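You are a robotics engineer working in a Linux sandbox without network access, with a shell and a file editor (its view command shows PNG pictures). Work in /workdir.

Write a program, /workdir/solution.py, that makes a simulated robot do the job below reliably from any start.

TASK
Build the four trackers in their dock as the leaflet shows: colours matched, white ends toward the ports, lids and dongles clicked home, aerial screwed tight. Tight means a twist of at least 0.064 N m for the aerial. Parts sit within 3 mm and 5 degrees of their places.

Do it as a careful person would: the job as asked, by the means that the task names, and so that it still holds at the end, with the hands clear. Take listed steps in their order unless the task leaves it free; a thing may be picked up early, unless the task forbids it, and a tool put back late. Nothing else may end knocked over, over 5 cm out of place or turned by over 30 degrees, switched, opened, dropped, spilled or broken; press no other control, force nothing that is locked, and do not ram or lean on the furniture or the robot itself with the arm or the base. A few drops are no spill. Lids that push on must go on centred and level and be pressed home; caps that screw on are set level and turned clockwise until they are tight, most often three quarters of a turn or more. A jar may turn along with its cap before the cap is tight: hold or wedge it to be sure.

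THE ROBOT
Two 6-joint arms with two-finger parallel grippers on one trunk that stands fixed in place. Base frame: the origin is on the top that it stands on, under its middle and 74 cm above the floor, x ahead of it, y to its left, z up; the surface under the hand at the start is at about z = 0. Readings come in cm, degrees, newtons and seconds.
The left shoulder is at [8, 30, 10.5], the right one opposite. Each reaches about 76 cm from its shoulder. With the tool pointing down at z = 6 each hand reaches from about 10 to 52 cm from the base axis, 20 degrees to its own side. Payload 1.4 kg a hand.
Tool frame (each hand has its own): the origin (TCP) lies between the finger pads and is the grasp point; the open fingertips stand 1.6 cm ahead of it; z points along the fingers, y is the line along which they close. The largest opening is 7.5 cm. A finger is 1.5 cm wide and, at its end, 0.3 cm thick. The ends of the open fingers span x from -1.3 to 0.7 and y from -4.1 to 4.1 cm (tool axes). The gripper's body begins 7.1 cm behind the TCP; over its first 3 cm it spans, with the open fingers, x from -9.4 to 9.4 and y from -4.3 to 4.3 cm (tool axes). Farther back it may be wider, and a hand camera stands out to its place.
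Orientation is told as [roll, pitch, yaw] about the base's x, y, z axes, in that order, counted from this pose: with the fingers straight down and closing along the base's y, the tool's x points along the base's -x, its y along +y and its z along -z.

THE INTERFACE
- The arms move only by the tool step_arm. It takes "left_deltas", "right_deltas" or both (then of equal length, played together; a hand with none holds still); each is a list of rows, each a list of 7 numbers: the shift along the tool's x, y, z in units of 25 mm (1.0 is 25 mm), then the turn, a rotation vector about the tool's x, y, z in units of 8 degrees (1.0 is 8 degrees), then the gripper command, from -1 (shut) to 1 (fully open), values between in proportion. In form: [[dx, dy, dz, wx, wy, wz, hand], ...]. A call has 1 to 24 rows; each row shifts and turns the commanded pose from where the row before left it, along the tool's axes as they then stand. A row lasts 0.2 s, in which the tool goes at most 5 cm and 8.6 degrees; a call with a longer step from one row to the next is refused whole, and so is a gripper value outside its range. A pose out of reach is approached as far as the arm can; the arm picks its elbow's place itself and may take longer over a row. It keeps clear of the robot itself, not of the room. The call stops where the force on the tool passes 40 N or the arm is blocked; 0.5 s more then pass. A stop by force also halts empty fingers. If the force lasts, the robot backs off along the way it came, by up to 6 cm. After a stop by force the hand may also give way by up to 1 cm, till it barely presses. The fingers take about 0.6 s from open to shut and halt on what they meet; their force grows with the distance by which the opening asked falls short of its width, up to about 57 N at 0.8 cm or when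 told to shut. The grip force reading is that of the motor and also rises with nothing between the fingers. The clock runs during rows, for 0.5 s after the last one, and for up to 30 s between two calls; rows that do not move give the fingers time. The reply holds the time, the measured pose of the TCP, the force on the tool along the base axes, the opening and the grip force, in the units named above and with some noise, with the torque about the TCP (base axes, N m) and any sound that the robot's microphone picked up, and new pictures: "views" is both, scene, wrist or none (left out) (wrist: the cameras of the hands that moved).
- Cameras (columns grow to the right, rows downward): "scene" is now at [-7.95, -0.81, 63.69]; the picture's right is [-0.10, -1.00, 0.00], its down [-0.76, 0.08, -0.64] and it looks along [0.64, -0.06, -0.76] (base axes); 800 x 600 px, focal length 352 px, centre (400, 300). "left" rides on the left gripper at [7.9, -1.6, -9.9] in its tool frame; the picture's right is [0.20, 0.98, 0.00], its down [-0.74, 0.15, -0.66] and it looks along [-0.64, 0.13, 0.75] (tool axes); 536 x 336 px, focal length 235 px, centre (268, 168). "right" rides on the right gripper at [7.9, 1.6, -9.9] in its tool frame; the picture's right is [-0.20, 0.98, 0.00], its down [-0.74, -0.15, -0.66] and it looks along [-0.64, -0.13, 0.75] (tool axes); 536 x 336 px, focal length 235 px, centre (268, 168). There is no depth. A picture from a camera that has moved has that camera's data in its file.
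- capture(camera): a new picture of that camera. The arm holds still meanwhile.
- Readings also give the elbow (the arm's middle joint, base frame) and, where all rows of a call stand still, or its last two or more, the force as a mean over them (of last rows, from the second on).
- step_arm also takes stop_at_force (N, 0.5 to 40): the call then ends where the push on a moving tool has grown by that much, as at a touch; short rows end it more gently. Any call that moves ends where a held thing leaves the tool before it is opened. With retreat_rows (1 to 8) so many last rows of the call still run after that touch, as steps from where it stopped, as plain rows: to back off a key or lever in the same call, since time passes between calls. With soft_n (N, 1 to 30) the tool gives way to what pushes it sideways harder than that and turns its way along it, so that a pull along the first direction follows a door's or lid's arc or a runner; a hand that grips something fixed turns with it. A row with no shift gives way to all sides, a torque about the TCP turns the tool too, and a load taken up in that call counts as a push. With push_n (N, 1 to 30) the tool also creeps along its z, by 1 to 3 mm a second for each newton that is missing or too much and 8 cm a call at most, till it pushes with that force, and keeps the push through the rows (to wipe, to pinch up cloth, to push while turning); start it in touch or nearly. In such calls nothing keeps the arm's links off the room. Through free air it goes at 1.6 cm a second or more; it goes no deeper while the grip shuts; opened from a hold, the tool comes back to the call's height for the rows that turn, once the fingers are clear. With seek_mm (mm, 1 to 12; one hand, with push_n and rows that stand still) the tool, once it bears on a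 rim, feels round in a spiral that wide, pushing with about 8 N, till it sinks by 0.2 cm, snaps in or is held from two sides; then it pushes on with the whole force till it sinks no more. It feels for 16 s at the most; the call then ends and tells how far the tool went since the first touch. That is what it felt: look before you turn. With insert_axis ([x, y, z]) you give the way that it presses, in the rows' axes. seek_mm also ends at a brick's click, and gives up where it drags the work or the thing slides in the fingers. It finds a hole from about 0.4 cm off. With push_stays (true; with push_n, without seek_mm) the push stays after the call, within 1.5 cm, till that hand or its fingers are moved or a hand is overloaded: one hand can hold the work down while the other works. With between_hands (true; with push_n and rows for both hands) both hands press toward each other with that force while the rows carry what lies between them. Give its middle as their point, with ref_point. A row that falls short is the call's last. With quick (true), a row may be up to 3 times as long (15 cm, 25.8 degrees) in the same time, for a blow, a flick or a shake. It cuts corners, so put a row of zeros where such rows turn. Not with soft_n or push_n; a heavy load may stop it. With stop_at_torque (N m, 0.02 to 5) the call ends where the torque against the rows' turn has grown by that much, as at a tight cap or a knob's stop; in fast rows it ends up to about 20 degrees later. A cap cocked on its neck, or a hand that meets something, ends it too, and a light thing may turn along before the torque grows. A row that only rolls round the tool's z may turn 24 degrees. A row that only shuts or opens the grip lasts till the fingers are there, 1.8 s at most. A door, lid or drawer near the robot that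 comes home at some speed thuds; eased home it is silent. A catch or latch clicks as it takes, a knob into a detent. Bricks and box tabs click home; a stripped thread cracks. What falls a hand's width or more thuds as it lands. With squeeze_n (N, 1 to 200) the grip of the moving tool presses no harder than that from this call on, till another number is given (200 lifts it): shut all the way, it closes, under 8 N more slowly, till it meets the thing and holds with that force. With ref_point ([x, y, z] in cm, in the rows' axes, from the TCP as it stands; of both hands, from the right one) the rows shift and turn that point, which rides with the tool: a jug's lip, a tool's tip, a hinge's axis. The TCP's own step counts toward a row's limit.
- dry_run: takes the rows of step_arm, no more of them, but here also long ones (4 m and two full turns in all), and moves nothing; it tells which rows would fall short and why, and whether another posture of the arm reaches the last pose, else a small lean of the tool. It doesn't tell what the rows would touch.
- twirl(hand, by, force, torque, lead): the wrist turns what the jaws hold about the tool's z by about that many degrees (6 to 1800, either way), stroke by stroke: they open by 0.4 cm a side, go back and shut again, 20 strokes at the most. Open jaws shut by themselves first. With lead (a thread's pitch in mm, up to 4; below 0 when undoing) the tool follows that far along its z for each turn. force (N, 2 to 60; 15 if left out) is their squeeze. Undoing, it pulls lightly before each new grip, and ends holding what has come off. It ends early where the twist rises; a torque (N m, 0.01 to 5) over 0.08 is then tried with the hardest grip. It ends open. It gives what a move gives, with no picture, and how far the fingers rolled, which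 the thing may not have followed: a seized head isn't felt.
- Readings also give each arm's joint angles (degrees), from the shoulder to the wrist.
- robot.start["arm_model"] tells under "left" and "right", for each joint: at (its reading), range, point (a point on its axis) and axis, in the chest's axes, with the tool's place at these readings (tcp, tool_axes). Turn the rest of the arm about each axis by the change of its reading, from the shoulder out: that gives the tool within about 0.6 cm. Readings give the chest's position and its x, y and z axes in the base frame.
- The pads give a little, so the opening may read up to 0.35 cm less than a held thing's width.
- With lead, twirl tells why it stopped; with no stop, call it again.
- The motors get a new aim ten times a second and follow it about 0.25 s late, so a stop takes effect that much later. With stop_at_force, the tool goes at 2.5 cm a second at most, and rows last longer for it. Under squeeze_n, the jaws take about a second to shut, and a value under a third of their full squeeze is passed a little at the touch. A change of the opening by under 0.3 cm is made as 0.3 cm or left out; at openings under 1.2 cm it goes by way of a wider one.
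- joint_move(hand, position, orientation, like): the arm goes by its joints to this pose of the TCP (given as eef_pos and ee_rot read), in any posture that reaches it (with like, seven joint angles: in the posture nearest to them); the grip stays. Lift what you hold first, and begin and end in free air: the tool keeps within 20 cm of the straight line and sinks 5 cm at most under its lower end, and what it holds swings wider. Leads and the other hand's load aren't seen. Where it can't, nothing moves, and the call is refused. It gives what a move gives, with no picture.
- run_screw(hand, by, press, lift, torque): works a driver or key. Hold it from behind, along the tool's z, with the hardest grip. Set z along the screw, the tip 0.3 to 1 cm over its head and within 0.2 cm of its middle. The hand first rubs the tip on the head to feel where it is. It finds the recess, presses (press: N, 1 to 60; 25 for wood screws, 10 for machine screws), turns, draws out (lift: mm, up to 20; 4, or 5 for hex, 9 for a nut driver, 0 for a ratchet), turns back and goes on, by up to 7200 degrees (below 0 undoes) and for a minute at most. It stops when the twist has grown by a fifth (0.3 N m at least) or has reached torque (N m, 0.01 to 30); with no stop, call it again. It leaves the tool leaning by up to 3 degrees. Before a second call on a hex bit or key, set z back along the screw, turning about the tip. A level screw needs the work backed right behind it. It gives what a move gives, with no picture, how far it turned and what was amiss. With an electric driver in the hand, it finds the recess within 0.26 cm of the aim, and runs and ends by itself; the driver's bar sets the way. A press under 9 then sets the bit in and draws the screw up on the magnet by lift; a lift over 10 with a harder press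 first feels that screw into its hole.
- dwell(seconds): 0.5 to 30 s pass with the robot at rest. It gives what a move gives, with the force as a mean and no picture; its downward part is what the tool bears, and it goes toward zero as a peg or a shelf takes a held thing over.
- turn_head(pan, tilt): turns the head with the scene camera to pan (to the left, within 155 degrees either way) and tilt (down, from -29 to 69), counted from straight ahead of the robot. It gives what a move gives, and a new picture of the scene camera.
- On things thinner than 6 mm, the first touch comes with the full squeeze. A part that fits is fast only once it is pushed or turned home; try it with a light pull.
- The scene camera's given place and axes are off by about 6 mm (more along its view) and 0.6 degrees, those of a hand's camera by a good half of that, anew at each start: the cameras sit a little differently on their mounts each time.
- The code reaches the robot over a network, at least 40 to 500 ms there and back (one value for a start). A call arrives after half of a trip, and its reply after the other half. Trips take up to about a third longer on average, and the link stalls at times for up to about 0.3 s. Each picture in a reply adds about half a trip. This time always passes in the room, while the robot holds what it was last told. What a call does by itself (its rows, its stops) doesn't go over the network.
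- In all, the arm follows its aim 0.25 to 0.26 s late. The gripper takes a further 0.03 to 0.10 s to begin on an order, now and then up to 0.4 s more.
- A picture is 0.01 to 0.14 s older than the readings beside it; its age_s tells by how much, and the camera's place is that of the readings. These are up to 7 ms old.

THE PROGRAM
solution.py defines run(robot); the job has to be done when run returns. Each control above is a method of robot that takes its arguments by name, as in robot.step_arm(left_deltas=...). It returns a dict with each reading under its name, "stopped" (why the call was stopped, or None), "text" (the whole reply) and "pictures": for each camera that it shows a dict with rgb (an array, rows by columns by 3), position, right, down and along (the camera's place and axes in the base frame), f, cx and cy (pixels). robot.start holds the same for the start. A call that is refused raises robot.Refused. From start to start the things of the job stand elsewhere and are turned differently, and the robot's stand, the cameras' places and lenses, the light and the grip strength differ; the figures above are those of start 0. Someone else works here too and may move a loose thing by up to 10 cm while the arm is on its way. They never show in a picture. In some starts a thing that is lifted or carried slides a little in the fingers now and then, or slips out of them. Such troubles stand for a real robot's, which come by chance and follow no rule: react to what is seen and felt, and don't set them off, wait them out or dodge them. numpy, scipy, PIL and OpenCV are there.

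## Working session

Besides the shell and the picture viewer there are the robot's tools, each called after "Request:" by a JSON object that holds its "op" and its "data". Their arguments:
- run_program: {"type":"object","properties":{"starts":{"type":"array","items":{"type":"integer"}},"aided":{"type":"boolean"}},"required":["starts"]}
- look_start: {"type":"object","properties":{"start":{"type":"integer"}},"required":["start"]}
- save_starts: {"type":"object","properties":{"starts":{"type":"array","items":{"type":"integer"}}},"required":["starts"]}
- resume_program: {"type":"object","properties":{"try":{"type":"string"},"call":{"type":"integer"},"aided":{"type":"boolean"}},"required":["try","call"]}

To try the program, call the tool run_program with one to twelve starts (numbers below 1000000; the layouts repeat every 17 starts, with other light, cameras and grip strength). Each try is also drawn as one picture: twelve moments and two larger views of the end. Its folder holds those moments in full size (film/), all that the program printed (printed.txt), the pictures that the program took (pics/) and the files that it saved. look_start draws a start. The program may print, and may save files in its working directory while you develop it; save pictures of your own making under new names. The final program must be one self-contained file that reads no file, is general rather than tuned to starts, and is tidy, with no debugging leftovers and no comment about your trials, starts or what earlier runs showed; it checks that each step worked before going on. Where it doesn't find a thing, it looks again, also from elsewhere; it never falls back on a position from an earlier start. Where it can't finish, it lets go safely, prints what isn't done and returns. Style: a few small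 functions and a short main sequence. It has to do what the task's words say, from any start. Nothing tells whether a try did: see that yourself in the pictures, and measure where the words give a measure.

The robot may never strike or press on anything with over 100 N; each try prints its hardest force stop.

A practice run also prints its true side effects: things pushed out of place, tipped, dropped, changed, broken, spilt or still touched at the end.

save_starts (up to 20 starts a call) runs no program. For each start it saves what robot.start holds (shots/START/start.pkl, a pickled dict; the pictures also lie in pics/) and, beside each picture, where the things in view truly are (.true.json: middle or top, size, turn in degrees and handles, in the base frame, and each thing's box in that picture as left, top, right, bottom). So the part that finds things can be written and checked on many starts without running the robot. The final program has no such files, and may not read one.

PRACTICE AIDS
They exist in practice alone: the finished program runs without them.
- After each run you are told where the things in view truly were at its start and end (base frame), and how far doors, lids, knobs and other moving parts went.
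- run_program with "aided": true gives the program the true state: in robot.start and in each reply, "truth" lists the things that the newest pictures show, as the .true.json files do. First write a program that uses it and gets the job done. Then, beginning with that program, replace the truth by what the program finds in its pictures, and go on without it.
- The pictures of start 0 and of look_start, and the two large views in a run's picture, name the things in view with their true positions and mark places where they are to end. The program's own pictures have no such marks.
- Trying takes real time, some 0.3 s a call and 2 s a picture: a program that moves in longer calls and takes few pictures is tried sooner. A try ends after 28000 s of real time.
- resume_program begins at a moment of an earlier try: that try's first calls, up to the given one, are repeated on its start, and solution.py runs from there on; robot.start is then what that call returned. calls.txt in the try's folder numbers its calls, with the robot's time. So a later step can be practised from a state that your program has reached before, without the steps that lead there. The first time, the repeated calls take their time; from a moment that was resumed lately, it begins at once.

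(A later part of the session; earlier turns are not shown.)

```bash
cd /workdir; cat src/6_plan.py
```

```text
# ---------------------------------------------------------------- Choosing an arm, a grasp and a way

Grasp = namedtuple('Grasp', 'T width yaw tilt')  # T: the tool's pose in the thing's frame
# `goal` is a pose in the dock's frame or, with `aside`, one on the table; `final` is what the grasp has become by then.
Move = namedtuple('Move', 'cost arm thing grasp final goal aside', defaults=[False])
TILTS = (0, -8, 8, -16, 16, -24, 24, -31, 31, -38, 38)
SLANTS = [-40, -14, -.4, 0], [40, 14, .4, .3]  # the bounds of skew, lean, slide and lift
NEVER = 1e3


def grasp_of(thing, yaw, tilt):
    """The fingers close along the thing's y at yaw 0; with a tilt above 0 the hand leans away from its camera."""
    half = thing.model.half
    height = SEATS[thing.kind].grip - half[2] + .55 * abs(np.sin(np.radians(tilt))) * (thing.kind != 'dongle')
    return Grasp(shift(z=height) @ turn('z', yaw) @ DOWN @ turn('y', tilt) @ inv(TIP), 2 * half[int(yaw % 180 == 0)], yaw, tilt)


def upright_grasps(thing):
    return [grasp_of(thing, yaw, tilt) for yaw in range(0, 360, 45 if thing.kind == 'aerial' else 90) for tilt in TILTS]


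def lying_grasps(thing):
    """Grasps of a lying dongle by its rear, from which its plug can be swung down."""
    grasps = [grasp_of(thing, yaw, s * tilt) for yaw in range(0, 360, 90) for s in (1, -1) for tilt in (57, 66, 78, 90)]
    deeper = shift(*[0, 0, .3] - .15 * thing.T[2, :3])
    return [grasp._replace(T=deeper @ grasp.T) for grasp in grasps if (thing.T @ grasp.T)[2, 2] < -.75]


def side_grasps(thing, tilts):
    """Grasps by the middle of a thing, or by the aerial's sleeve, whichever face it lies on."""
    foot, grasps = shift(z=-1.5 * (thing.kind == 'aerial')) @ inv(thing.levelled()), []
    half = abs(foot[:3, :3].T) @ thing.model.half
    for yaw, tilt in product(range(0, 360, 90), tilts):
        tips = foot @ shift(z=max(.35 + .55 * abs(np.sin(np.radians(tilt))), half[2] - .2)) @ turn('z', yaw)
        grasps.append(Grasp(tips @ DOWN @ turn('y', tilt) @ inv(TIP), 2 * half[int(yaw % 180 == 0)], yaw, tilt))
    return [grasp for grasp in grasps if grasp.width < 6.4]


def toward_ends(thing, grasp):
    """A grasp moved to either end of a thing."""
    along = np.cross(thing.T[2, :3], grasp.T[:3, 1])
    reach = max(0, abs(along) @ thing.model.half - (1.3 if thing.kind == 'dongle' else .8)) * (thing.kind != 'aerial')
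    return [grasp._replace(T=shift(*s * reach * along) @ grasp.T) for s in (1, -1)]


def slanted(thing, grasp, skew, lean, slide, lift):
    """A grasp turned about the vertical, leant along the way that it closes, and shifted; the fingers square the thing again."""
    tool, (a, b) = thing.T @ grasp.T, np.radians([abs(skew), abs(lean)])
    tips = shift(*apply(tool, TIP[:3, 3])) @ turn('z', np.degrees(np.arctan2(-tool[0, 1], tool[1, 1])))
    across = 2 * abs(inv(thing.T) @ tips @ turn('z', skew))[:3, 1] @ thing.model.half
    width = min(across, (grasp.width + (2.3 + 2 * abs(slide)) * np.sin(a)) / np.cos(a)) + np.sin(b)
    slant = tips @ turn('z', skew) @ shift(slide, 0, lift + np.sin(b) * width / 2) @ turn('x', lean) @ inv(tips)
    return grasp._replace(T=inv(thing.T) @ slant @ tool, width=width)


def effort(arm, tool, blocks, opening, high):
    """What it costs to come down to a tool pose from a height: more with tilt, near limits and near obstacles."""
    postures = [arm.over(tool, z) for z in (0, .7, high / 2, high)]
    room = min(map(slack, postures))
    if room < 2.5:
        return 2 * NEVER - room
    if (gap := arm.clearance(postures[0], blocks, opening)) < -.05:
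        return NEVER - 200 * gap
    gap = min(arm.clearance(q, blocks, opening) for q in postures[1:])
    own = min(arm.self_clearance(q, opening) for q in postures)
    stretched = max(0, 22 + BEND - postures[0][2]) / 2.5
    tight = stretched + max(0, 14 - room) ** 2 / 30 + 12 * max(0, .6 - gap) + 10 * max(0, 1.3 - own) ** 2
    return NEVER * (gap < .1 or own < -.7) + (np.arccos(-tool[2, 2].clip(-1, 1)) / .25) ** 2 + tight


def berth(thing):
    """How much wider than a thing the fingers open to take it, and from how far above they come."""
    return (3.2, 7.5) if thing.kind == 'aerial' else (1.2, 5)


def pick_effort(arm, thing, grasp, blocks, wider=0.):
    spare, high = berth(thing)
    sunk = max(0, abs(thing.T[2, :3]) @ thing.model.half - thing.T[2, 3])  # then the table seems that much too low as well
    tool = shift(z=sunk) @ thing.T @ grasp.T
    sight = np.linspace(apply(tool, TIP[:3, 3]) + [0, 0, .5], apply(tool, arm.mount[:3, 3]) + [0, 0, 1.6], 15)[1:]
    return effort(arm, tool, blocks, grasp.width + spare + wider, high) + 6 * (distances(sight, blocks).min() < .2)


def endings(cell, thing, place):
    """The moves that would bring a thing to a place in the dock, if it could be picked up so."""
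    seat, moves = SEATS[thing.kind], []
    for arm in cell.arms:
        blocks = cell.obstacles(arm, but=thing)
        for grasp in upright_grasps(thing):
            tool = shift(z=seat.rest) @ cell.dock @ place @ grasp.T
            cost = effort(arm, tool, blocks, grasp.width + seat.spare, seat.rim - seat.rest + 2.5) + cell.whim()
            pressed = arm.solve(tool, [0, 0, -max(seat.push, 4)], apply(tool, TIP[:3, 3]))
            if cost < NEVER and slack(pressed) > 0 and arm.self_clearance(pressed, grasp.width) > .4:
                for angle in seat.turns:
                    final = grasp_of(thing, grasp.yaw + angle, grasp.tilt)
                    moves.append(Move(cost, arm, thing, final, final, place @ turn('z', -angle)))
    moves.sort(key=lambda move: move.cost)
    if thing.kind == 'dongle' and thing.T[2, 2] < .7:
        return [move._replace(grasp=grasp, cost=move.cost + (abs(grasp.tilt) - 57) / 5) for move in moves
                for grasp in lying_grasps(thing) if grasp.yaw == move.final.yaw % 360]
    return moves


def tilt_of(held):
    """The tilt of the grasp in which a part has this pose in the tool's frame."""
    return np.degrees(np.arctan2(held[0, 2], -held[2, 2]))


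def swing(wall, held, end, lean, thickness):
    """Tool poses that swing a dongle down against a wall: its lean goes to 0, and its tilt in the fingers to `end`."""
    start, poses = tilt_of(held), []
    way, (sideways, _, length) = np.sign(start - end), apply(turn('y', start) @ inv(PAD) @ held, [0, 0, -2.2])
    for k in np.linspace(0, 1, 6):
        sin, cos = np.sin(np.radians(lean * (1 - k))), np.cos(np.radians(lean * (1 - k)))
        out = max(length * sin + .21 * cos, (length - 1.1) * sin + thickness * cos) - (way * sideways + .15 * k) * cos
        tilt = start + k * (end - start) - way * lean * (1 - k)
        poses.append(wall @ shift(0, out, .7 + length * cos) @ turn('z', -90 * way) @ DOWN @ turn('y', tilt) @ inv(PAD))
    return poses


def wall_of(dock, angle):
    """The foot of the middle of one of the dock's sides; y points out."""
    return dock @ turn('z', angle) @ shift(0, DOCK.half[int(angle % 180 == 0)], -DOCK_TOP)


def plan_swing(cell, move, held):
    """The best place along the dock's sides to stand a held dongle up: the wall's pose and the tool's."""
    walls = [wall_of(cell.dock, angle) @ shift(x) for angle in range(0, 360, 90)
             for x in (np.arange(-12, 13, 3) if angle % 180 == 0 else (-4, 0, 4))]
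    blocks, thickness, options = cell.obstacles(move.arm, but=move.thing), 1.48 - move.grasp.width / 2, []
    for wall, lean in product(walls, np.minimum([60, 45, 72], abs(tilt_of(held) - move.final.tilt) + np.array([0, -12, 12]))):
        poses = swing(wall, held, move.final.tilt, max(lean, 5), thickness)
        room = min(slack(move.arm.solve(T)) for T in (poses[0], poses[-1]))
        if room > 4 and distances(apply(wall, [[0, 1.8, 1], [0, 3.6, 1]]), blocks).min() > 1.6:
            options.append((max(0, 20 - room) + max(0, lean - 60) + 60 * (1 + poses[0][2, 2]) + cell.whim(), wall, poses))
    for _, wall, poses in sorted(options, key=lambda option: option[0]):
        ends = shift(*1.5 * wall[:3, 1]) @ poses[0], poses[0], poses[3], poses[-1], wall @ shift(0, 2, -1) @ inv(wall) @ poses[-1]
        if all(effort(move.arm, T, blocks, move.grasp.width + .8, 3.5) < 12 for T in ends):
            return wall, poses


def cheapest(cell, thing, ends, but):
    """The best of these endings for which a thing can be picked up where it is."""
    blocks, picks, moves = {arm: cell.obstacles(arm, but) for arm in cell.arms}, {}, []
    for move in ends:
        if move.cost < min((m.cost + 4 for m in moves), default=NEVER):
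            key = move.arm, move.grasp.yaw % 360, move.grasp.tilt
            if key not in picks:
                picks[key] = pick_effort(move.arm, thing, move.grasp, blocks[move.arm])
            moves.append(move._replace(cost=move.cost + picks[key]))
    for move in sorted(moves, key=lambda move: move.cost)[:12]:
        if move.cost < NEVER and (move.grasp.tilt == move.final.tilt or plan_swing(cell, move, inv(move.grasp.T))):
            return move


def free_spots(cell, thing):
    """Places and headings in the middle of the table where a thing could be set down, the likelier ones first."""
    spots = grid(np.arange(12, 50, 2.5), np.arange(-36, 37, 3), [1])
    room = distances(spots, cell.obstacles(cell.arms[0], but=thing)).min(0) - norm(sorted(thing.model.half)[1:])
    spots = spots[(room > 1) & (apply(inv(cell.leaflet), spots)[:, 1] < -5)]
    options = [(norm(spot - [28, 0, 0]) + rng.uniform(0, 25), *spot[:2], yaw) for spot in spots for yaw in range(0, 360, 30)]
    return [shift(x, y) @ turn('z', yaw) for _, x, y, yaw in sorted(options)]


def lifts(cell, thing):
    """Picks that only lift a thing to put it down elsewhere. Where no square grasp is easy, the best ones are slanted at random."""
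    blocks = {arm: cell.obstacles(arm, but=thing) for arm in cell.arms}

    def pick(arm, square, slant, extra):
        grasp = slanted(thing, square, *slant)
        cost = extra + abs(slant) @ [.25, .7, 3, 8] + pick_effort(arm, thing, grasp, blocks[arm]) + NEVER * (grasp.width > 6.4)
        return Move(cost + cell.whim(), arm, thing, grasp, square, thing.levelled(), aside=True), slant, extra

    squares = upright_grasps(thing) if thing.T[2, 2] > .7 else side_grasps(thing, TILTS)
    tried = [pick(arm, square, np.zeros(4), 0) for arm, square in product(cell.arms, squares)]
    if min(move.cost for move, *_ in tried) > 8:
        tried += [pick(move.arm, end, slant, 5) for move, slant, _ in tried for end in toward_ends(thing, move.final)]
    for good_enough in range(8, 24, 2):
        if min(move.cost for move, *_ in tried) > good_enough:
            tried += [pick(move.arm, move.final, np.clip(rng.normal(slant, [15, 5, .3, .1]), *SLANTS), extra)
                      for move, slant, extra in sorted(tried, key=lambda entry: entry[0].cost)[:60] for _ in range(5)]
    return [move for move, *_ in tried if move.cost < NEVER]


def flips(cell, thing, but):
    """Picks that turn a thing a quarter nearer to upright: the hand leans one way to take it, the other way to put it down."""
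    blocks, level, moves = {arm: cell.obstacles(arm, but) for arm in cell.arms}, thing.levelled(), []
    for arm, grasp in product(cell.arms, side_grasps(thing, (40, 45, 50))):
        rest = Thing(thing.name, turn('y', -90 * np.sign(grasp.tilt)) @ turn('z', -grasp.yaw) @ level).levelled()
        if rest[2, 2] > level[2, 2] + .5 and abs(rest[2, 1]) < .5:
            cost = pick_effort(arm, thing, grasp, blocks[arm]) + cell.whim()
            moves += [Move(cost, arm, thing, grasp, grasp, rest, aside=True)] * bool(cost < NEVER)
    return moves


def set_aside(cell, thing, picks, onward, good_enough):
    """Joins one of these picks with a place on the table, from where `onward` gives the cost of going on."""
    blocks, moves = {arm: cell.obstacles(arm, but=thing) for arm in cell.arms}, []
    picks = sorted(picks, key=lambda pick: pick.cost)[:8]
    for spot in free_spots(cell, thing)[:300 if picks else 0]:
        cost, i = min((pick.cost + pick_effort(pick.arm, Thing(thing.name, spot @ pick.goal), pick.final, blocks[pick.arm]), i)
                      for i, pick in enumerate(picks))
        if cost < NEVER and (cost := cost + onward(Thing(thing.name, spot @ picks[i].goal))) < NEVER:
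            moves.append(picks[i]._replace(cost=cost, goal=spot @ picks[i].goal))
            if len(moves) == 12 or cost < picks[0].cost + good_enough:
                break
    return min(moves, key=lambda move: move.cost, default=None)


def rescue(cell, thing):
    """A move that lays a fallen thing on the table, turned further toward upright where that can be done."""
    onward = lambda there: min((move.cost for move in flips(cell, there, thing)), default=NEVER) if there.upset() else 0
    return (set_aside(cell, thing, flips(cell, thing, thing) if thing.upset() else [], onward, 15)
            or set_aside(cell, thing, lifts(cell, thing), onward, 15))


def spare_port_endings(cell, thing, place):
    """Moves that stand a dongle in another free port, where it can be taken by its other faces."""
    for port in (place_of('dongle', colour) for colour in BAYS):
        there = Thing(thing.name, cell.dock @ port)
        if norm(port - place) > 1 and all(norm(t.T[:3, 3] - port[:3, 3]) > 1 for t in cell.fitted):
            if cheapest(cell, there, endings(cell, there, place), thing):
                yield from endings(cell, thing, port)


def awkwardness(cell, jobs):
    """What it would cost to fill these places in the dock, leaving the picking aside."""
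    return sum(min([40] + [move.cost for move in endings(cell, Thing(name, cell.dock @ place), place)]) for name, place in jobs)


def plan_slide(cell, jobs):
    """The best way to push the dock a little along, if that eases these jobs: an arm, its pose, the direction and how far."""
    home, options = cell.dock, [(awkwardness(cell, jobs) - 3, None)]
    for angle, length in product(range(0, 360, 90), (2, 3.5)):
        wall, front = wall_of(home, angle), wall_of(home, angle + 180)
        way, breadth = front[:3, 1], DOCK.half[int(angle % 180 != 0)]
        swept = apply(front, grid(np.linspace(-breadth, breadth, 30), [length / 2, length], [1]))
        if distances(swept, cell.obstacles(cell.arms[0])).min() > .5:
            pushes = [(arm, wall @ shift(0, 1.5, .9) @ turn('z', yaw) @ DOWN @ turn('y', tilt) @ inv(TIP))
                      for arm, yaw, tilt in product(cell.arms, range(0, 360, 30), (0, -16, 16))]
            costs = np.array([effort(arm, T, cell.obstacles(arm), 0, 4) for arm, T in pushes])
            cell.dock = shift(*length * way) @ home
            costs += [effort(arm, shift(*length * way) @ T, cell.obstacles(arm), 0, 4) for arm, T in pushes]
            options.append((costs.min() / 4 + length + awkwardness(cell, jobs), (*pushes[costs.argmin()], way, length)))
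            cell.dock = home
    return min(options, key=lambda option: option[0])[1]


def plan(cell, things, place):
    """The next move toward filling a place in the dock with one of these things."""
    options = []
    for thing in things:
        if thing.perched or thing.upset():
            options.append((0, rescue(cell, thing), thing, []))
            continue
        ends = endings(cell, thing, place)
        if thing.kind == 'dongle' and thing.T[2, 2] < .7 and not (ends and ends[0].cost < 8):
            ends += [move._replace(cost=move.cost + 6) for move in spare_port_endings(cell, thing, place)]
        ends.sort(key=lambda move: move.cost)
        move = cheapest(cell, thing, ends, thing)
        options.append((move.cost + 10 * (1 - thing.quality) if move else NEVER - thing.quality, move, thing, ends))
    for cost, move, thing, ends in sorted(options, key=lambda option: option[0]):
        if ends and not (move and move.cost < ends[0].cost + 10):
            onward = lambda there: getattr(cheapest(cell, there, ends, thing), 'cost', NEVER)
            aside = set_aside(cell, thing, lifts(cell, thing), onward, ends[0].cost + 2)
            move = aside if aside and not (move and move.cost < aside.cost + 4) else move
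        if move:
            return move
        cell.distrust(thing)
    raise Trouble('no arm can bring it to its place')
```

```bash
cd /workdir; cat src/7_work.py
```

```text
# ---------------------------------------------------------------- Handling a part

FIRM, LIGHT = 45, 3  # squeezes: to carry a part, and to let it turn between the pads


def approach(cell, name, place):
    """Plans a move and brings its hand over the part, till a look from there bears the plan out."""
    for _ in range(8):
        move = plan(cell, cell.find(name), place)
        arm, (spare, high), cell.focus = move.arm, berth(move.thing), move.thing
        cell.park(but=arm)
        cell.notice(arm.travel(arm.over(move.thing.T @ move.grasp.T, high), move.grasp.width + spare, look=True), 28)
        for thing in cell.loose:
            distance, angle = apart(thing.T, move.thing.T)
            if thing.name == name and distance < 1.5 and angle < 15 and thing.quality > SURE:
                if pick_effort(arm, thing, move.grasp, cell.obstacles(arm, but=thing)) < NEVER:
                    cell.focus = thing
                    return move._replace(thing=thing)
    raise Trouble('it is never where it was seen')


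def look_closely(cell, shot, thing):
    """A part as a picture from right over it shows it."""
    height, tilt = (.3, 3) if thing.perched else (.08 + .004 * cell.off_dock(thing), .5)
    seen = recognise(shot, thing.name, thing.T, doubt(.35, .35, height, tilt, tilt, 2), cell.around(thing), margin=1.2)
    hidden = cell.shown(shot, thing) < .4
    if seen.quality < (SURE if hidden else .27) or apart(seen.T, thing.T)[1] > 15:
        if not (thing.perched or hidden):
            raise Trouble('it is not under the hand')
        seen = thing
    if thing.kind in PRINTED and not thing.perched and right_way_up(shot, seen.model, seen.T) < -.04:
        raise Trouble('it lies the other way up')
    return seen.T


def straddle(cell, arm, thing, grasp):
    """Lowers the fingers around a part, as widely open as there is room for. Gives the part's pose."""
    blocks = cell.obstacles(arm, but=thing)
    wider = min((1.2, .6, 0), key=lambda wider: pick_effort(arm, thing, grasp, blocks, wider) - wider)
    arm.opening, T = min(grasp.width + berth(thing)[0] + wider, 7.5), thing.T
    for _ in range(3):
        shot, lag = arm.hover(shift(z=1.6) @ T @ grasp.T)
        T = look_closely(cell, shot, thing)
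        if arm.land(T @ grasp.T, lag):
            break
    return T


def take(cell, move):
    arm, grasp, square = move.arm, move.grasp, move.final if move.aside else move.grasp
    T = straddle(cell, arm, move.thing, grasp)
    arm.grip(0, squeeze_n=FIRM)
    least = 1.5 * min(move.thing.model.half) if move.aside else grasp.width - .2
    if not least < arm.read('width') < grasp.width + .25:
        raise Trouble('the fingers did not close on it')
    offset = vector(inv(arm.tool()) @ T @ grasp.T) * [1, 0, 1, 0, 1, 0]
    arm.held = Thing(move.thing.name, pose(offset) @ inv(square.T))
    cell.loose.remove(move.thing)
    arm.rise(3.5)


def release(arm, spare, high):
    """Takes the load off the hand, opens it and lifts it clear. Gives the picture from there."""
    arm.play((arm.reading(), 2))
    arm.held = None
    arm.grip(arm.read('width') + .2 + spare)
    return arm.rise(high, look=True)


def set_down(cell, arm, T):
    """Puts the held part on the table."""
    thing, tool = Thing(arm.held.name, T), T @ inv(arm.held.T)
    arm.travel(arm.over(tool, 3.3))
    legs, lag = arm.descent(shift(z=.3) @ tool)
    arm.play(*legs, (arm.solve(tool, [0, 0, -1.5], T[:3, 3]) + lag, 3))
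    cell.loose.append(thing)
    cell.focus = thing
    release(arm, *berth(thing))


def refit(cell, arm, shot, dock, guesses, enough=.45):
    """Fits the held part from each guess (a pose, its covariance, its pivot and a handicap). Tells how well the best agrees."""
    model, others = HELD[arm.held.name], [(DOCK, dock), *((thing.model, thing.T) for thing in cell.assembly(dock))]
    if arm.held.kind == 'dongle':
        shot = shot.keyed(HUES[arm.held.name[1]])
    fits = [(*fit_model(shot, model, T, spread, others, pivot)[:2], handicap) for T, spread, pivot, handicap in guesses]
    T, agreed, _ = max(fits, key=lambda found: found[1] - found[2], default=(None, 0, 0))
    if agreed > enough:
        arm.held = Thing(arm.held.name, inv(arm.tool()) @ T)
    return agreed


def check_grip(arm):
    if arm.read('width') < .6:
        raise Trouble('it has slipped from the fingers')


def sight(cell, arm, shot):
    """Finds the dock in a hand's picture, and how the part lies in the fingers. Gives the dock's pose."""
    check_grip(arm)
    dock = cell.sight_dock(shot, [Thing(arm.held.name, arm.tool() @ arm.held.T)])
    if dock is None:
        raise Trouble('the dock is not where it was')
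    T, pads = arm.tool() @ arm.held.T, arm.tool() @ PAD
    ray = np.r_[unit(PAD[:3, 3] - arm.mount[:3, 3]), 0, 0, 0]
    flat = np.eye(6) - .9 * np.outer(ray, ray) * (arm.held.kind in SLIM)
    guesses = (T, flat @ doubt(.1, .03, .1, .7, 1.5, .7) @ flat, pads, 0), (T, doubt(.4, .04, .4, 1, 7, 1), pads, .08)
    agreed = refit(cell, arm, shot, dock, guesses)
    if agreed < .5 and arm.held.kind == 'dongle':
        turned = [about(pads[:3, 3], pose([0, 0, 0, *np.radians(angle) * pads[:3, 1]])) @ T for angle in range(-48, 49, 8)]
        refit(cell, arm, shot, dock, [(T, doubt(.3, .04, .3, 1, 5, 1), pads, 0) for T in turned], max(.55, agreed + .15))
    elif agreed < .35:
        raise Trouble('it is not to be seen in the fingers')
    return dock


def gauge(cell, arm, tilts, likeliest, level):
    """Finds how a slim part is tilted in the fingers, by the level in the dock's frame that its foot stands on, if any."""
    shot = arm.play((arm.command, 1), look=True)
    check_grip(arm)
    part, tool, guesses = arm.held, arm.tool(), []
    dock = cell.sight_dock(shot, [Thing(part.name, tool @ part.T)])
    dock, sole = cell.dock if dock is None else dock, CORNERS[::2] * [*SEATS[part.kind].corner, part.model.half[2]]
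    for tilt in tilts:
        T = tool @ about(PAD[:3, 3], turn('y', tilt_of(part.T) - tilt)) @ part.T
        height, handicap = apply(inv(dock) @ T, sole)[:, 2].min(), .15 * ((tilt - likeliest) / 25) ** 2
        if level is None:
            guesses.append((T, doubt(.3, .04, .3, 1, 7, 1), tool @ PAD, handicap))
        elif abs(height - level) < .9:
            T = shift(z=level - height) @ T
            foot = shift(*apply(T, sole.mean(0))) @ turn('z', yaw_of(tool))
            guesses.append((T, doubt(.35, .04, .03, 1, 7, 1), foot, handicap + abs(height - level) / 8))
    return refit(cell, arm, shot, dock, guesses) > .45


def stand_up(cell, move):
    """Swings a dongle's plug down: it is held lightly and pushed against the side of the dock."""
    arm, end = move.arm, move.final.tilt
    for _ in range(4):
        start, found = tilt_of(arm.held.T), plan_swing(cell, move, arm.held.T)
        if not found:
            break
        wall, poses = found
        out = wall[:3, 1]
        arm.travel(arm.over(shift(*1.5 * out) @ poses[0], 3.5))
        if not arm.land(shift(*.6 * out) @ poses[0]) and arm.tool()[2, 3] > poses[0][2, 3] + .8:
            raise Trouble('it does not get down beside the dock')
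        arm.grip(0, squeeze_n=LIGHT)
        arm.play(*((arm.solve(T, -1.3 * out, apply(T, PAD[:3, 3])), 3) for T in poses), lenient=True)
        for _ in range(10):
            short = (arm.tool() @ PAD - poses[-1] @ PAD)[:3, 3] @ out
            if short < .12:
                break
            arm.play((arm.solve(shift(*-max(.8 * short, .25) * out) @ arm.tool(arm.command)), 2))
        arm.grip(0, squeeze_n=FIRM)
        arm.play((arm.solve(shift(*2 * out + [0, 0, .5]) @ poses[-1]), 4))
        touching = arm.touch_down()
        if not gauge(cell, arm, start + np.linspace(.3, 1.3, 10) * (end - start), end, -DOCK_TOP if touching else None):
            raise Trouble('it is not to be seen in the fingers')
        arm.rise(4)
        tilt = tilt_of(arm.held.T)
        tool = shift(z=SEATS['dongle'].rest) @ cell.dock @ move.goal @ grasp_of(move.thing, move.final.yaw, tilt).T
        if touching and (abs(tilt - end) < 7 or abs(tilt - end) < 16 and effort(arm, tool, cell.obstacles(arm), move.grasp.width, 3) < 9):
            return
    raise Trouble('it does not stand up in the fingers')


# ---------------------------------------------------------------- Fitting a part into the dock

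def cornered(part, foot, signs, offset, height, tilted):
    """The tool's pose for a held part, off its place and dipped toward one corner of its foot."""
    corner = np.array(SEATS[part.kind].corner)
    lean = tilted * signs * (corner != 0) * np.minimum(14, 5.4 / np.maximum(abs(corner), .1))
    dip = about([*signs * abs(corner), 0], turn('y', lean[0]) @ turn('x', -lean[1]))
    return foot @ shift(*offset * signs * np.sign(corner), height) @ dip @ shift(z=part.model.half[2]) @ inv(part.T)


def feel_in(cell, arm, place, lag):
    """Dips one corner of the held part over the rim, works it into that corner and levels it. Tells if it sank in.

    The pushes go along x and y by turns: a slanting one would stick on the first wall that it meets.
    """
    part, seat = arm.held, SEATS[arm.held.kind]
    foot, depth = place @ shift(z=seat.rest - part.model.half[2]), seat.rim - seat.rest
    blocks, width, options = cell.obstacles(arm), arm.read('width'), []
    pushes = [(3.5, 0, 4), (3.5, 0, 1), (0, 0, 2), (0, 3.5, 4), (0, 3.5, 1), (0, 0, 2)] * 2 * any(seat.corner)
    stages = [(-.25, depth - .2, 1, [0, 0, -2.5], 3), *((0, depth - .2, 1, [x, y, -2.5], rows) for x, y, rows in pushes),
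              (0, depth - .2, 0, [.7, .7, -3], 5), (0, 0, 0, [0, 0, -4], 3)]
    for signs in grid((-1, 1), (-1, 1)):
        axes = foot[:3, :3] * [*signs * np.sign(seat.corner), 1]
        legs = [(arm.solve(cornered(part, foot, signs, *where), axes @ force, foot[:3, 3]) + lag, rows)
                for *where, force, rows in stages]
        start, room = cornered(part, foot, signs, -.25, depth + .1, 1), min(arm.self_clearance(q, width) for q, _ in legs[:7])
        cost = effort(arm, shift(z=-.3) @ start, blocks, width, 1.7) + 20 * max(0, .9 - room)
        options.append((cost + cell.whim(), arm.descent(start, lag)[0] + legs))
    arm.play(*min(options, key=lambda option: option[0])[1], lenient=True)
    miss = (inv(place) @ arm.tool() @ part.T)[:3, 3]
    return norm(miss[:2]) < (.3 if any(seat.corner) else .22) and miss[2] - seat.rest < max(.2, depth / 2)


def click_home(cell, arm, place):
    """Presses the held part down, a little harder each time, till it is heard to snap in."""
    tool = arm.tool()
    for force in SEATS[arm.held.kind].push + np.arange(0, 13, 4):
        if 'snap' not in cell.sounds:
            arm.play((arm.solve(tool, [0, 0, -force], place[:3, 3]), 5), lenient=True)
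    arm.play((arm.solve(tool), 4))
    return 'snap' in cell.sounds


def insert(cell, arm, goal, click):
    """Brings the held part to its goal in the dock and lets go of it there. Gives the picture from above it."""
    seat, cell.sounds = SEATS[arm.held.kind], ''
    dock = sight(cell, arm, arm.travel(arm.over(cell.dock @ goal @ inv(arm.held.T), seat.rim + 2.5), look=True))
    for tries, along in enumerate((0, 0, .15, -.15, .28, -.28, 0)):  # along the line of sight, a picture tells least
        lag = None
        for _ in range(2):
            q = arm.solve(shift(z=seat.rest) @ dock @ goal @ inv(arm.held.T))
            if slack(q) < 0 or arm.clearance(q, cell.obstacles(arm), arm.read('width')) < -.3:
                raise Trouble('it has turned in the fingers')
            shot, lag = arm.hover(shift(z=seat.rim + .7) @ dock @ goal @ inv(arm.held.T), lag)
            dock = sight(cell, arm, shot)
        aside = along * unit(arm.tool()[:3, 0] * [1, 1, 0]) + rng.normal(0, .015 * tries, 3) * [1, 1, 0]
        sunk = feel_in(cell, arm, shift(*aside) @ dock @ goal, lag)
        if sunk and (not click or click_home(cell, arm, dock @ goal)):
            return release(arm, seat.spare, berth(arm.held)[1] - 1.5)
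        if not sunk and arm.held.kind in SLIM:
            tilt = tilt_of(arm.held.T)
            gauge(cell, arm, tilt + np.arange(-14, 15, 7), tilt, seat.z + seat.rim - arm.held.model.half[2])
        cell.setbacks += 1
        arm.play((arm.reading(), 2))
        dock = sight(cell, arm, arm.rise(seat.rim + 1.5, look=True))
    raise Trouble('it does not go in')


def seated(cell, shot, name, goal):
    """Tells if a picture shows a part sitting at its goal in the dock."""
    dock = cell.sight_dock(shot, [Thing(name, cell.dock @ goal)])
    thing = Thing(name, (cell.dock if dock is None else dock) @ goal)
    T, agreed, _ = fit_model(shot, thing.model, thing.T, doubt(.15, .15, .15, 2, 2, 2), cell.around(thing))
    distance, angle = apart(T, thing.T)
    return distance < .4 and angle < 5 if agreed > .5 else 'snap' in cell.sounds


def install(cell, name, place):
    """Fetches a part and fits it, by way of other places where one grasp cannot do it."""
    for _ in range(10):
        move = approach(cell, name, place)
        take(cell, move)
        if move.aside:
            set_down(cell, move.arm, move.goal)
            continue
        if move.grasp.tilt != move.final.tilt:
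            stand_up(cell, move)
        home = apart(move.goal, place)[0] < 1
        shot = insert(cell, move.arm, move.goal, click=home and SEATS[name[0]].push > 0)
        cell.focus = Thing(name, cell.dock @ move.goal)
        if not seated(cell, shot, name, move.goal):
            raise Trouble('it does not sit right')
        if home:
            cell.focus = None
            return cell.fitted.append(Thing(name, move.goal))
        cell.loose.append(cell.focus)
    raise Trouble('it does not get to its place')


def make_room(cell, jobs):
    """Slides the dock a little, once at the most, if the next place in it is too near the robot for a hand."""
    slide = not cell.slid and awkwardness(cell, jobs[:1]) > 6 and plan_slide(cell, jobs)
    if not slide:
        return
    (arm, T, way, length), force, aim, gone = slide, 4, 1, 0
    cell.park(but=arm)
    arm.travel(arm.over(T, 4), 0)
    arm.land(T)
    cell.slid = True
    while gone < length + .7 and force < 28:
        arm.play((arm.solve(shift(*aim * way) @ T, force * way, apply(T, TIP[:3, 3])), 3), lenient=True)
        gone = (arm.tool() @ TIP - T @ TIP)[:3, 3] @ way
        aim, force = (aim, force + 1) if gone < aim - .1 else (aim + .3, force)
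    cell.origin = shift(*max(0, gone - .9) * way) @ cell.origin
    cell.variance[:3, :3] += np.diag([.05, .05, 1])
    cell.assume(cell.belief)
    arm.play((arm.solve(shift(*(gone - 1) * way) @ T), 3))
    cell.sight_dock(arm.rise(6, look=True))
    cell.survey()


def twirl(cell):
    """Takes the aerial in a fresh, square grip and turns it on. Gives the robot's reply."""
    aerial, options = Thing(AERIAL, cell.dock @ place_of(*AERIAL)), []
    for arm in cell.arms:
        blocks = cell.obstacles(arm)
        costs = [pick_effort(arm, aerial, grasp_of(aerial, yaw, 0), blocks) for yaw in range(0, 360, 15)]
        options += [(np.roll(costs, -i + 5)[:11].sum() + 9 * costs[i] + cell.whim(), arm, 15 * i) for i in range(24)]
    _, arm, yaw = min(options, key=lambda option: option[0])
    grasp, (spare, high) = grasp_of(aerial, yaw, 0), berth(aerial)
    cell.park(but=arm)
    cell.sight_dock(arm.travel(arm.over(aerial.T @ grasp.T, high), grasp.width + spare, look=True))
    straddle(cell, arm, Thing(AERIAL, cell.dock @ place_of(*AERIAL)), grasp)
    reply = cell.call('twirl', hand=arm.name, by=600, force=20, torque=.13, lead=.7)
    arm.anchor()
    arm.grip(grasp.width + spare)
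    arm.rise(high)
    return reply


def tighten(cell):
    """Screws the aerial down till it stands twice the twist that is asked for in three grips running.

    One would not do: in a crooked grip the twist rises too.
    """
    firm = 0
    for _ in range(12):
        reply = twirl(cell)
        firm = 1 + firm * (reply['fingers rolled'] < 25) if 'rose to the torque' in str(reply['stopped']) else 0
        if firm == 3:
            cell.tight = True
            return
    raise Trouble('the aerial does not come tight')


# ---------------------------------------------------------------- The job

def recover(cell):
    """Frees the hands, puts down what they hold, and parks the arms."""
    for arm in cell.arms:
        if arm.held and arm.read('width') > .6:
            arm.rise(max(2.5, 12 - arm.tool()[2, 3]))
            set_down(cell, arm, parking_spot(cell, arm))
        elif abs(arm.command - PARK).max() > 4:
            if arm.held:
                cell.focus, arm.held = Thing(arm.held.name, arm.tool() @ arm.held.T), None
            release(arm, 1.2 * (arm.read('width') > .6), max(1, 12 - arm.tool()[2, 3]))
    cell.park()


def parking_spot(cell, arm):
    thing, blocks = Thing(arm.held.name, arm.tool() @ arm.held.T), cell.obstacles(arm)
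    for T in (spot @ thing.levelled() for spot in free_spots(cell, thing)):
        if effort(arm, T @ inv(arm.held.T), blocks, arm.read('width') + 1.4, 5) < 15:
            return T
    raise Trouble('there is no room to put it down')


def persist(cell, step, *arguments):
    """Does a step; after a mishap, looks for the part and at the table anew, and tries again."""
    cell.setbacks = 0
    for attempt in range(10):
        try:
            if attempt:
                recover(cell)
                if cell.focus:
                    cell.locate(cell.focus)
                    cell.focus = None
                cell.survey()
            return step(cell, *arguments)
        except Exception as trouble:
            if attempt == 9:
                raise
            print(f'Trying again: {trouble}.')
            cell.setbacks += 1


def get_ready(cell):
    """Parks the arms, and learns where the things and the hands truly are."""
    for arm in cell.arms:
        arm.play((np.r_[arm.command[0], PARK[1], arm.command[2:]], 2), (PARK, 2))
    persist(cell, Cell.survey)
    for arm in cell.arms:
        persist(cell, Cell.calibrate, arm)
    persist(cell, Cell.survey)
    persist(cell, Cell.take_stock)


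def pending(cell):
    """The parts that are still to be fitted, in the leaflet's order."""
    jobs = [AERIAL, *product(('shell', 'battery', 'lid', 'dongle'), BAYS)]
    return [job for job in jobs if all(apart(thing.T, place_of(*job))[0] > .1 for thing in cell.fitted)]


def build(cell):
    """Fits what is pending. Within a step, the bays nearest to an arm's base come first, while there is most room."""
    room = lambda colour: norm(abs(apply(cell.dock, [BAYS.get(colour, 0), PORT_Y, 0])[:2] - [6, 0]) - [0, 30])
    todo = sorted(pending(cell), key=lambda job: (list(SEATS).index(job[0]), room(job[1])))
    jobs = [(job if job in STOCK else (job[0], None), place_of(*job)) for job in todo]
    for i, (name, place) in enumerate(jobs):
        persist(cell, make_room, jobs[i:])
        persist(cell, install, name, place)
        if name == AERIAL:
            persist(cell, tighten)


def run(robot):
    cell = Cell(robot)
    try:
        get_ready(cell)
        for _ in range(2):
            build(cell)
            persist(cell, Cell.audit)
            if not pending(cell):
                break
    except Exception as trouble:
        print(f'Stopped, because {trouble}.')
        try:
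            recover(cell)
        except Exception as trouble:
            print(f'The arms stay where they are, because {trouble}.')
    left = [f'{colour or "the"} {kind}' for kind, colour in pending(cell)] + ['tightening the aerial'] * (not cell.tight)
    print('Not done: ' + ', '.join(left) if left else 'All four trackers are built.')
```

```bash
cd /workdir; cat fn.sh; ls -d */059_start248 059_start248 2>/dev/null; . ./fn.sh; f 059_start248 320 480 170 | head -90
```

```text
f () 
{ 
    awk -v a=$2 -v b=$3 '$1>=a && $1<=b' runs/$1/o.txt | grep -v "dock resid" | sed 's/  */ /g; s/np.float64//g; s/array//g' | cut -c1-${4:-210}
}
runs/059_start248
 322 979 survey 5 dock mm [4.7, -4.0, 0.0] deg [0.0, 0.0, 0.3] ydon:0.82 rdon:0.77 gdon:0.72 rac:0.47 bdon:0.31
 322 979 explore; lacks [('rack', None), ('dongle', 'blue')]
 324 989 notice im115 gone [(('dongle', 'blue'), ([ 7., -47.]))] new []
 324 989 explored 4 ydon:0.82 rdon:0.77 gdon:0.72 rac:0.47
 324 989 explore; lacks [('rack', None), ('dongle', 'blue')]
 325 995 notice im116 gone [] new []
 325 995 explored 4 ydon:0.79 rac:0.74 rdon:0.73 gdon:0.72
 325 995 explore; lacks [('dongle', 'blue')]
 326 998 notice im117 gone [] new [(('dongle', 'blue'), ([ 7., -47.]), (0.71))]
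 326 998 explored 5 bdon:0.71 ydon:0.79 rac:0.74 rdon:0.73 gdon:0.72
 326 998 plan 0.3s right ('dongle', 'blue') [ 7.2 -47.1 0.6] q0.71 yaw 270 tilt -66 0 cost 4.6 [10.5 4.4] 
 327 1001 notice im118 gone [] new []
 327 1001 plan 0.4s right ('dongle', 'blue') [ 8. -47.7 0.6] q0.59 yaw 90 tilt 66 0 cost 4.6 [10.5 4.4] 
 328 1004 notice im119 gone [] new []
 328 1004 plan 0.2s right ('dongle', 'blue') [ 7.6 -47.6 0.6] q0.68 yaw 270 tilt -66 0 cost 4.6 [10.5 4.4] 
 329 1006 notice im120 gone [] new []
 329 1006 plan 0.2s right ('dongle', 'blue') [ 8. -47.6 0.6] q0.60 yaw 90 tilt 66 0 cost 4.6 [10.5 4.4] 
 330 1009 notice im121 gone [] new []
 330 1009 !! approach it is never where it was seen
 330 1009 !! install it is never where it was seen
 330 1009 PRINT Trying again: it is never where it was seen.
 330 1009 recover
 339 1039 dock not seen im122
 339 1039 dock not seen im123
 339 1039 dock not seen im124
 339 1039 FALLEN 5.6s ('dongle', 'blue') merit 0.06 NONE [ 7.54 -36.56 0.67] up [0. 1. 0.] from [-0. 11.] true-est [2.6, -105.4, -0.7] yaw 60/166 tilt 90 im125 im126 im12
 346 1064 survey 5 dock mm [4.3, -3.3, 0.0] deg [0.0, 0.0, 0.1] ydon:0.79 rac:0.79 rdon:0.76 gdon:0.71 bdon:0.69
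 346 1064 === install ('dongle', 'blue') 10.5 real 680s
 346 1064 plan 0.2s right ('dongle', 'blue') [ 7.6 -47.6 0.6] q0.69 yaw 270 tilt -66 0 cost 4.7 [10.5 4.4] 
 347 1072 notice im128 gone [] new []
 347 1072 plan 0.2s right ('dongle', 'blue') [ 7.9 -47.6 0.6] q0.58 yaw 90 tilt 66 0 cost 4.7 [10.5 4.4] 
 348 1075 notice im129 gone [] new []
 348 1075 plan 0.3s right ('dongle', 'blue') [ 7.6 -47.5 0.6] q0.70 yaw 270 tilt -66 -8 cost 4.8 [10.5 4.4] 
 349 1078 notice im130 gone [] new []
 349 1078 plan 0.3s right ('dongle', 'blue') [ 8. -47.6 0.7] q0.59 yaw 90 tilt 66 0 cost 4.9 [10.5 4.4] 
 350 1080 notice im131 gone [] new []
 350 1080 plan 0.3s right ('dongle', 'blue') [ 7.5 -47.5 0.6] q0.75 yaw 270 tilt -66 0 cost 5.0 [10.5 4.4] 
 351 1083 notice im132 gone [] new []
 351 1083 explore; lacks [('dongle', 'blue')]
 352 1087 notice im133 gone [] new []
 352 1087 explored 5 gdon:0.92 bdon:0.90 rac:0.77 ydon:0.79 rdon:0.76
 352 1087 plan 0.3s right ('dongle', 'blue') [ 7.5 -47.2 0.6] q0.90 yaw 270 tilt -66 0 cost 5.9 [10.5 4.4] 
 353 1091 notice im134 gone [] new []
 353 1091 explore; lacks [('dongle', 'blue')]
 354 1095 notice im135 gone [] new []
 354 1095 explored 5 gdon:0.92 ydon:0.79 rac:0.77 rdon:0.76 bdon:0.54
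 360 1110 survey 5 dock mm [4.1, -3.0, 0.0] deg [0.0, 0.0, 0.0] ydon:0.79 rdon:0.78 rac:0.77 gdon:0.71 bdon:0.54
 360 1110 explore; lacks [('dongle', 'blue')]
 362 1123 notice im136 gone [] new []
 362 1123 explored 5 bdon:0.72 ydon:0.79 rdon:0.78 rac:0.77 gdon:0.71
 362 1123 plan 0.3s right ('dongle', 'blue') [ 7.6 -47.3 0.7] q0.72 yaw 270 tilt -66 0 cost 5.8 [10.5 4.4] 
 364 1130 notice im137 gone [] new []
 364 1130 plan 0.4s right ('dongle', 'blue') [ 8.1 -47.5 0.7] q0.60 yaw 90 tilt 66 -8 cost 5.5 [10.5 4.4] 
 365 1133 notice im138 gone [] new []
 365 1133 !! approach it is never where it was seen
 365 1133 !! install it is never where it was seen
 365 1133 PRINT Trying again: it is never where it was seen.
 365 1133 recover
 372 1154 dock not seen im139
 372 1154 dock not seen im140
 372 1154 FALLEN 6.8s ('dongle', 'blue') merit 0.10 NONE [ 7.54 -37.53 0.58] up [-0. -1. 0.] from [-1. 10.] true-est [2.6, -95.7, 0.2] yaw 60/-55 tilt 90 im141 im142 im14
 378 1176 survey 5 dock mm [3.7, -2.6, 0.0] deg [0.0, 0.0, -0.0] ydon:0.79 rac:0.78 gdon:0.78 rdon:0.76 bdon:0.75
 378 1176 === install ('dongle', 'blue') 10.5 real 757s
 378 1176 plan 0.5s right ('dongle', 'blue') [ 7.5 -47.4 0.6] q0.75 yaw 270 tilt -66 -8 cost 4.9 [10.5 4.4] 
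 379 1183 notice im144 gone [] new []
 379 1183 plan 0.7s right ('dongle', 'blue') [ 7.8 -47.7 0.7] q0.60 yaw 90 tilt 66 -8 cost 6.5 [10.5 4.4] 
 380 1186 notice im145 gone [] new []
 380 1186 plan 0.3s right ('dongle', 'blue') [ 7.5 -47.6 0.7] q0.71 yaw 270 tilt -66 8 cost 7.9 [10.5 4.4] 
 381 1189 notice im146 gone [] new []
 381 1189 plan 0.3s right ('dongle', 'blue') [ 8. -47.7 0.7] q0.60 yaw 90 tilt 66 0 cost 7.6 [10.5 4.4] 
 382 1192 notice im147 gone [] new []
 382 1192 plan 0.2s right ('dongle', 'blue') [ 7.4 -47.5 0.7] q0.73 yaw 270 tilt -66 -8 cost 7.2 [10.5 4.4] 
 383 1194 notice im148 gone [] new []
 383 1194 plan 0.3s right ('dongle', 'blue') [ 8.1 -47.7 0.6] q0.62 yaw 90 tilt 66 0 cost 6.4 [10.5 4.4] 
 384 1197 notice im149 gone [] new []
 384 1197 plan 0.4s right ('dongle', 'blue') [ 7.6 -47.7 0.6] q0.67 yaw 270 tilt -66 0 cost 4.6 [10.5 4.4] 
 385 1200 notice im150 gone [] new []
 385 1200 explore; lacks [('dongle', 'blue')]
 386 1202 notice im151 gone [] new []
 386 1202 explored 5 bdon:0.84 ydon:0.79 rac:0.78 gdon:0.78 rdon:0.76
 386 1202 plan 0.3s right ('dongle', 'blue') [ 7.4 -47.2 0.6] q0.84 yaw 270 tilt -66 0 cost 5.6 [10.5 4.4] 
 387 1206 notice im152 gone [] new []
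 387 1206 !! approach it is never where it was seen
 387 1206 !! install it is never where it was seen
 387 1206 PRINT Trying again: it is never where it was seen.
 387 1206 recover
 394 1225 dock not seen im153
 394 1225 dock not seen im154
 394 1225 FALLEN 5.0s ('dongle', 'blue') merit 0.04 NONE [ 6.65 -34.68 0.58] up [-0. 1. 0.] from [-1. 13.] true-est [11.5, -124.2, 0.2] yaw 60/172 tilt 90 im155 im156 im1
 400 1248 survey 5 dock mm [3.5, -2.5, 0.0] deg [0.0, 0.0, -0.1] gdon:0.94 rac:0.82 ydon:0.79 rdon:0.76 bdon:0.60
```

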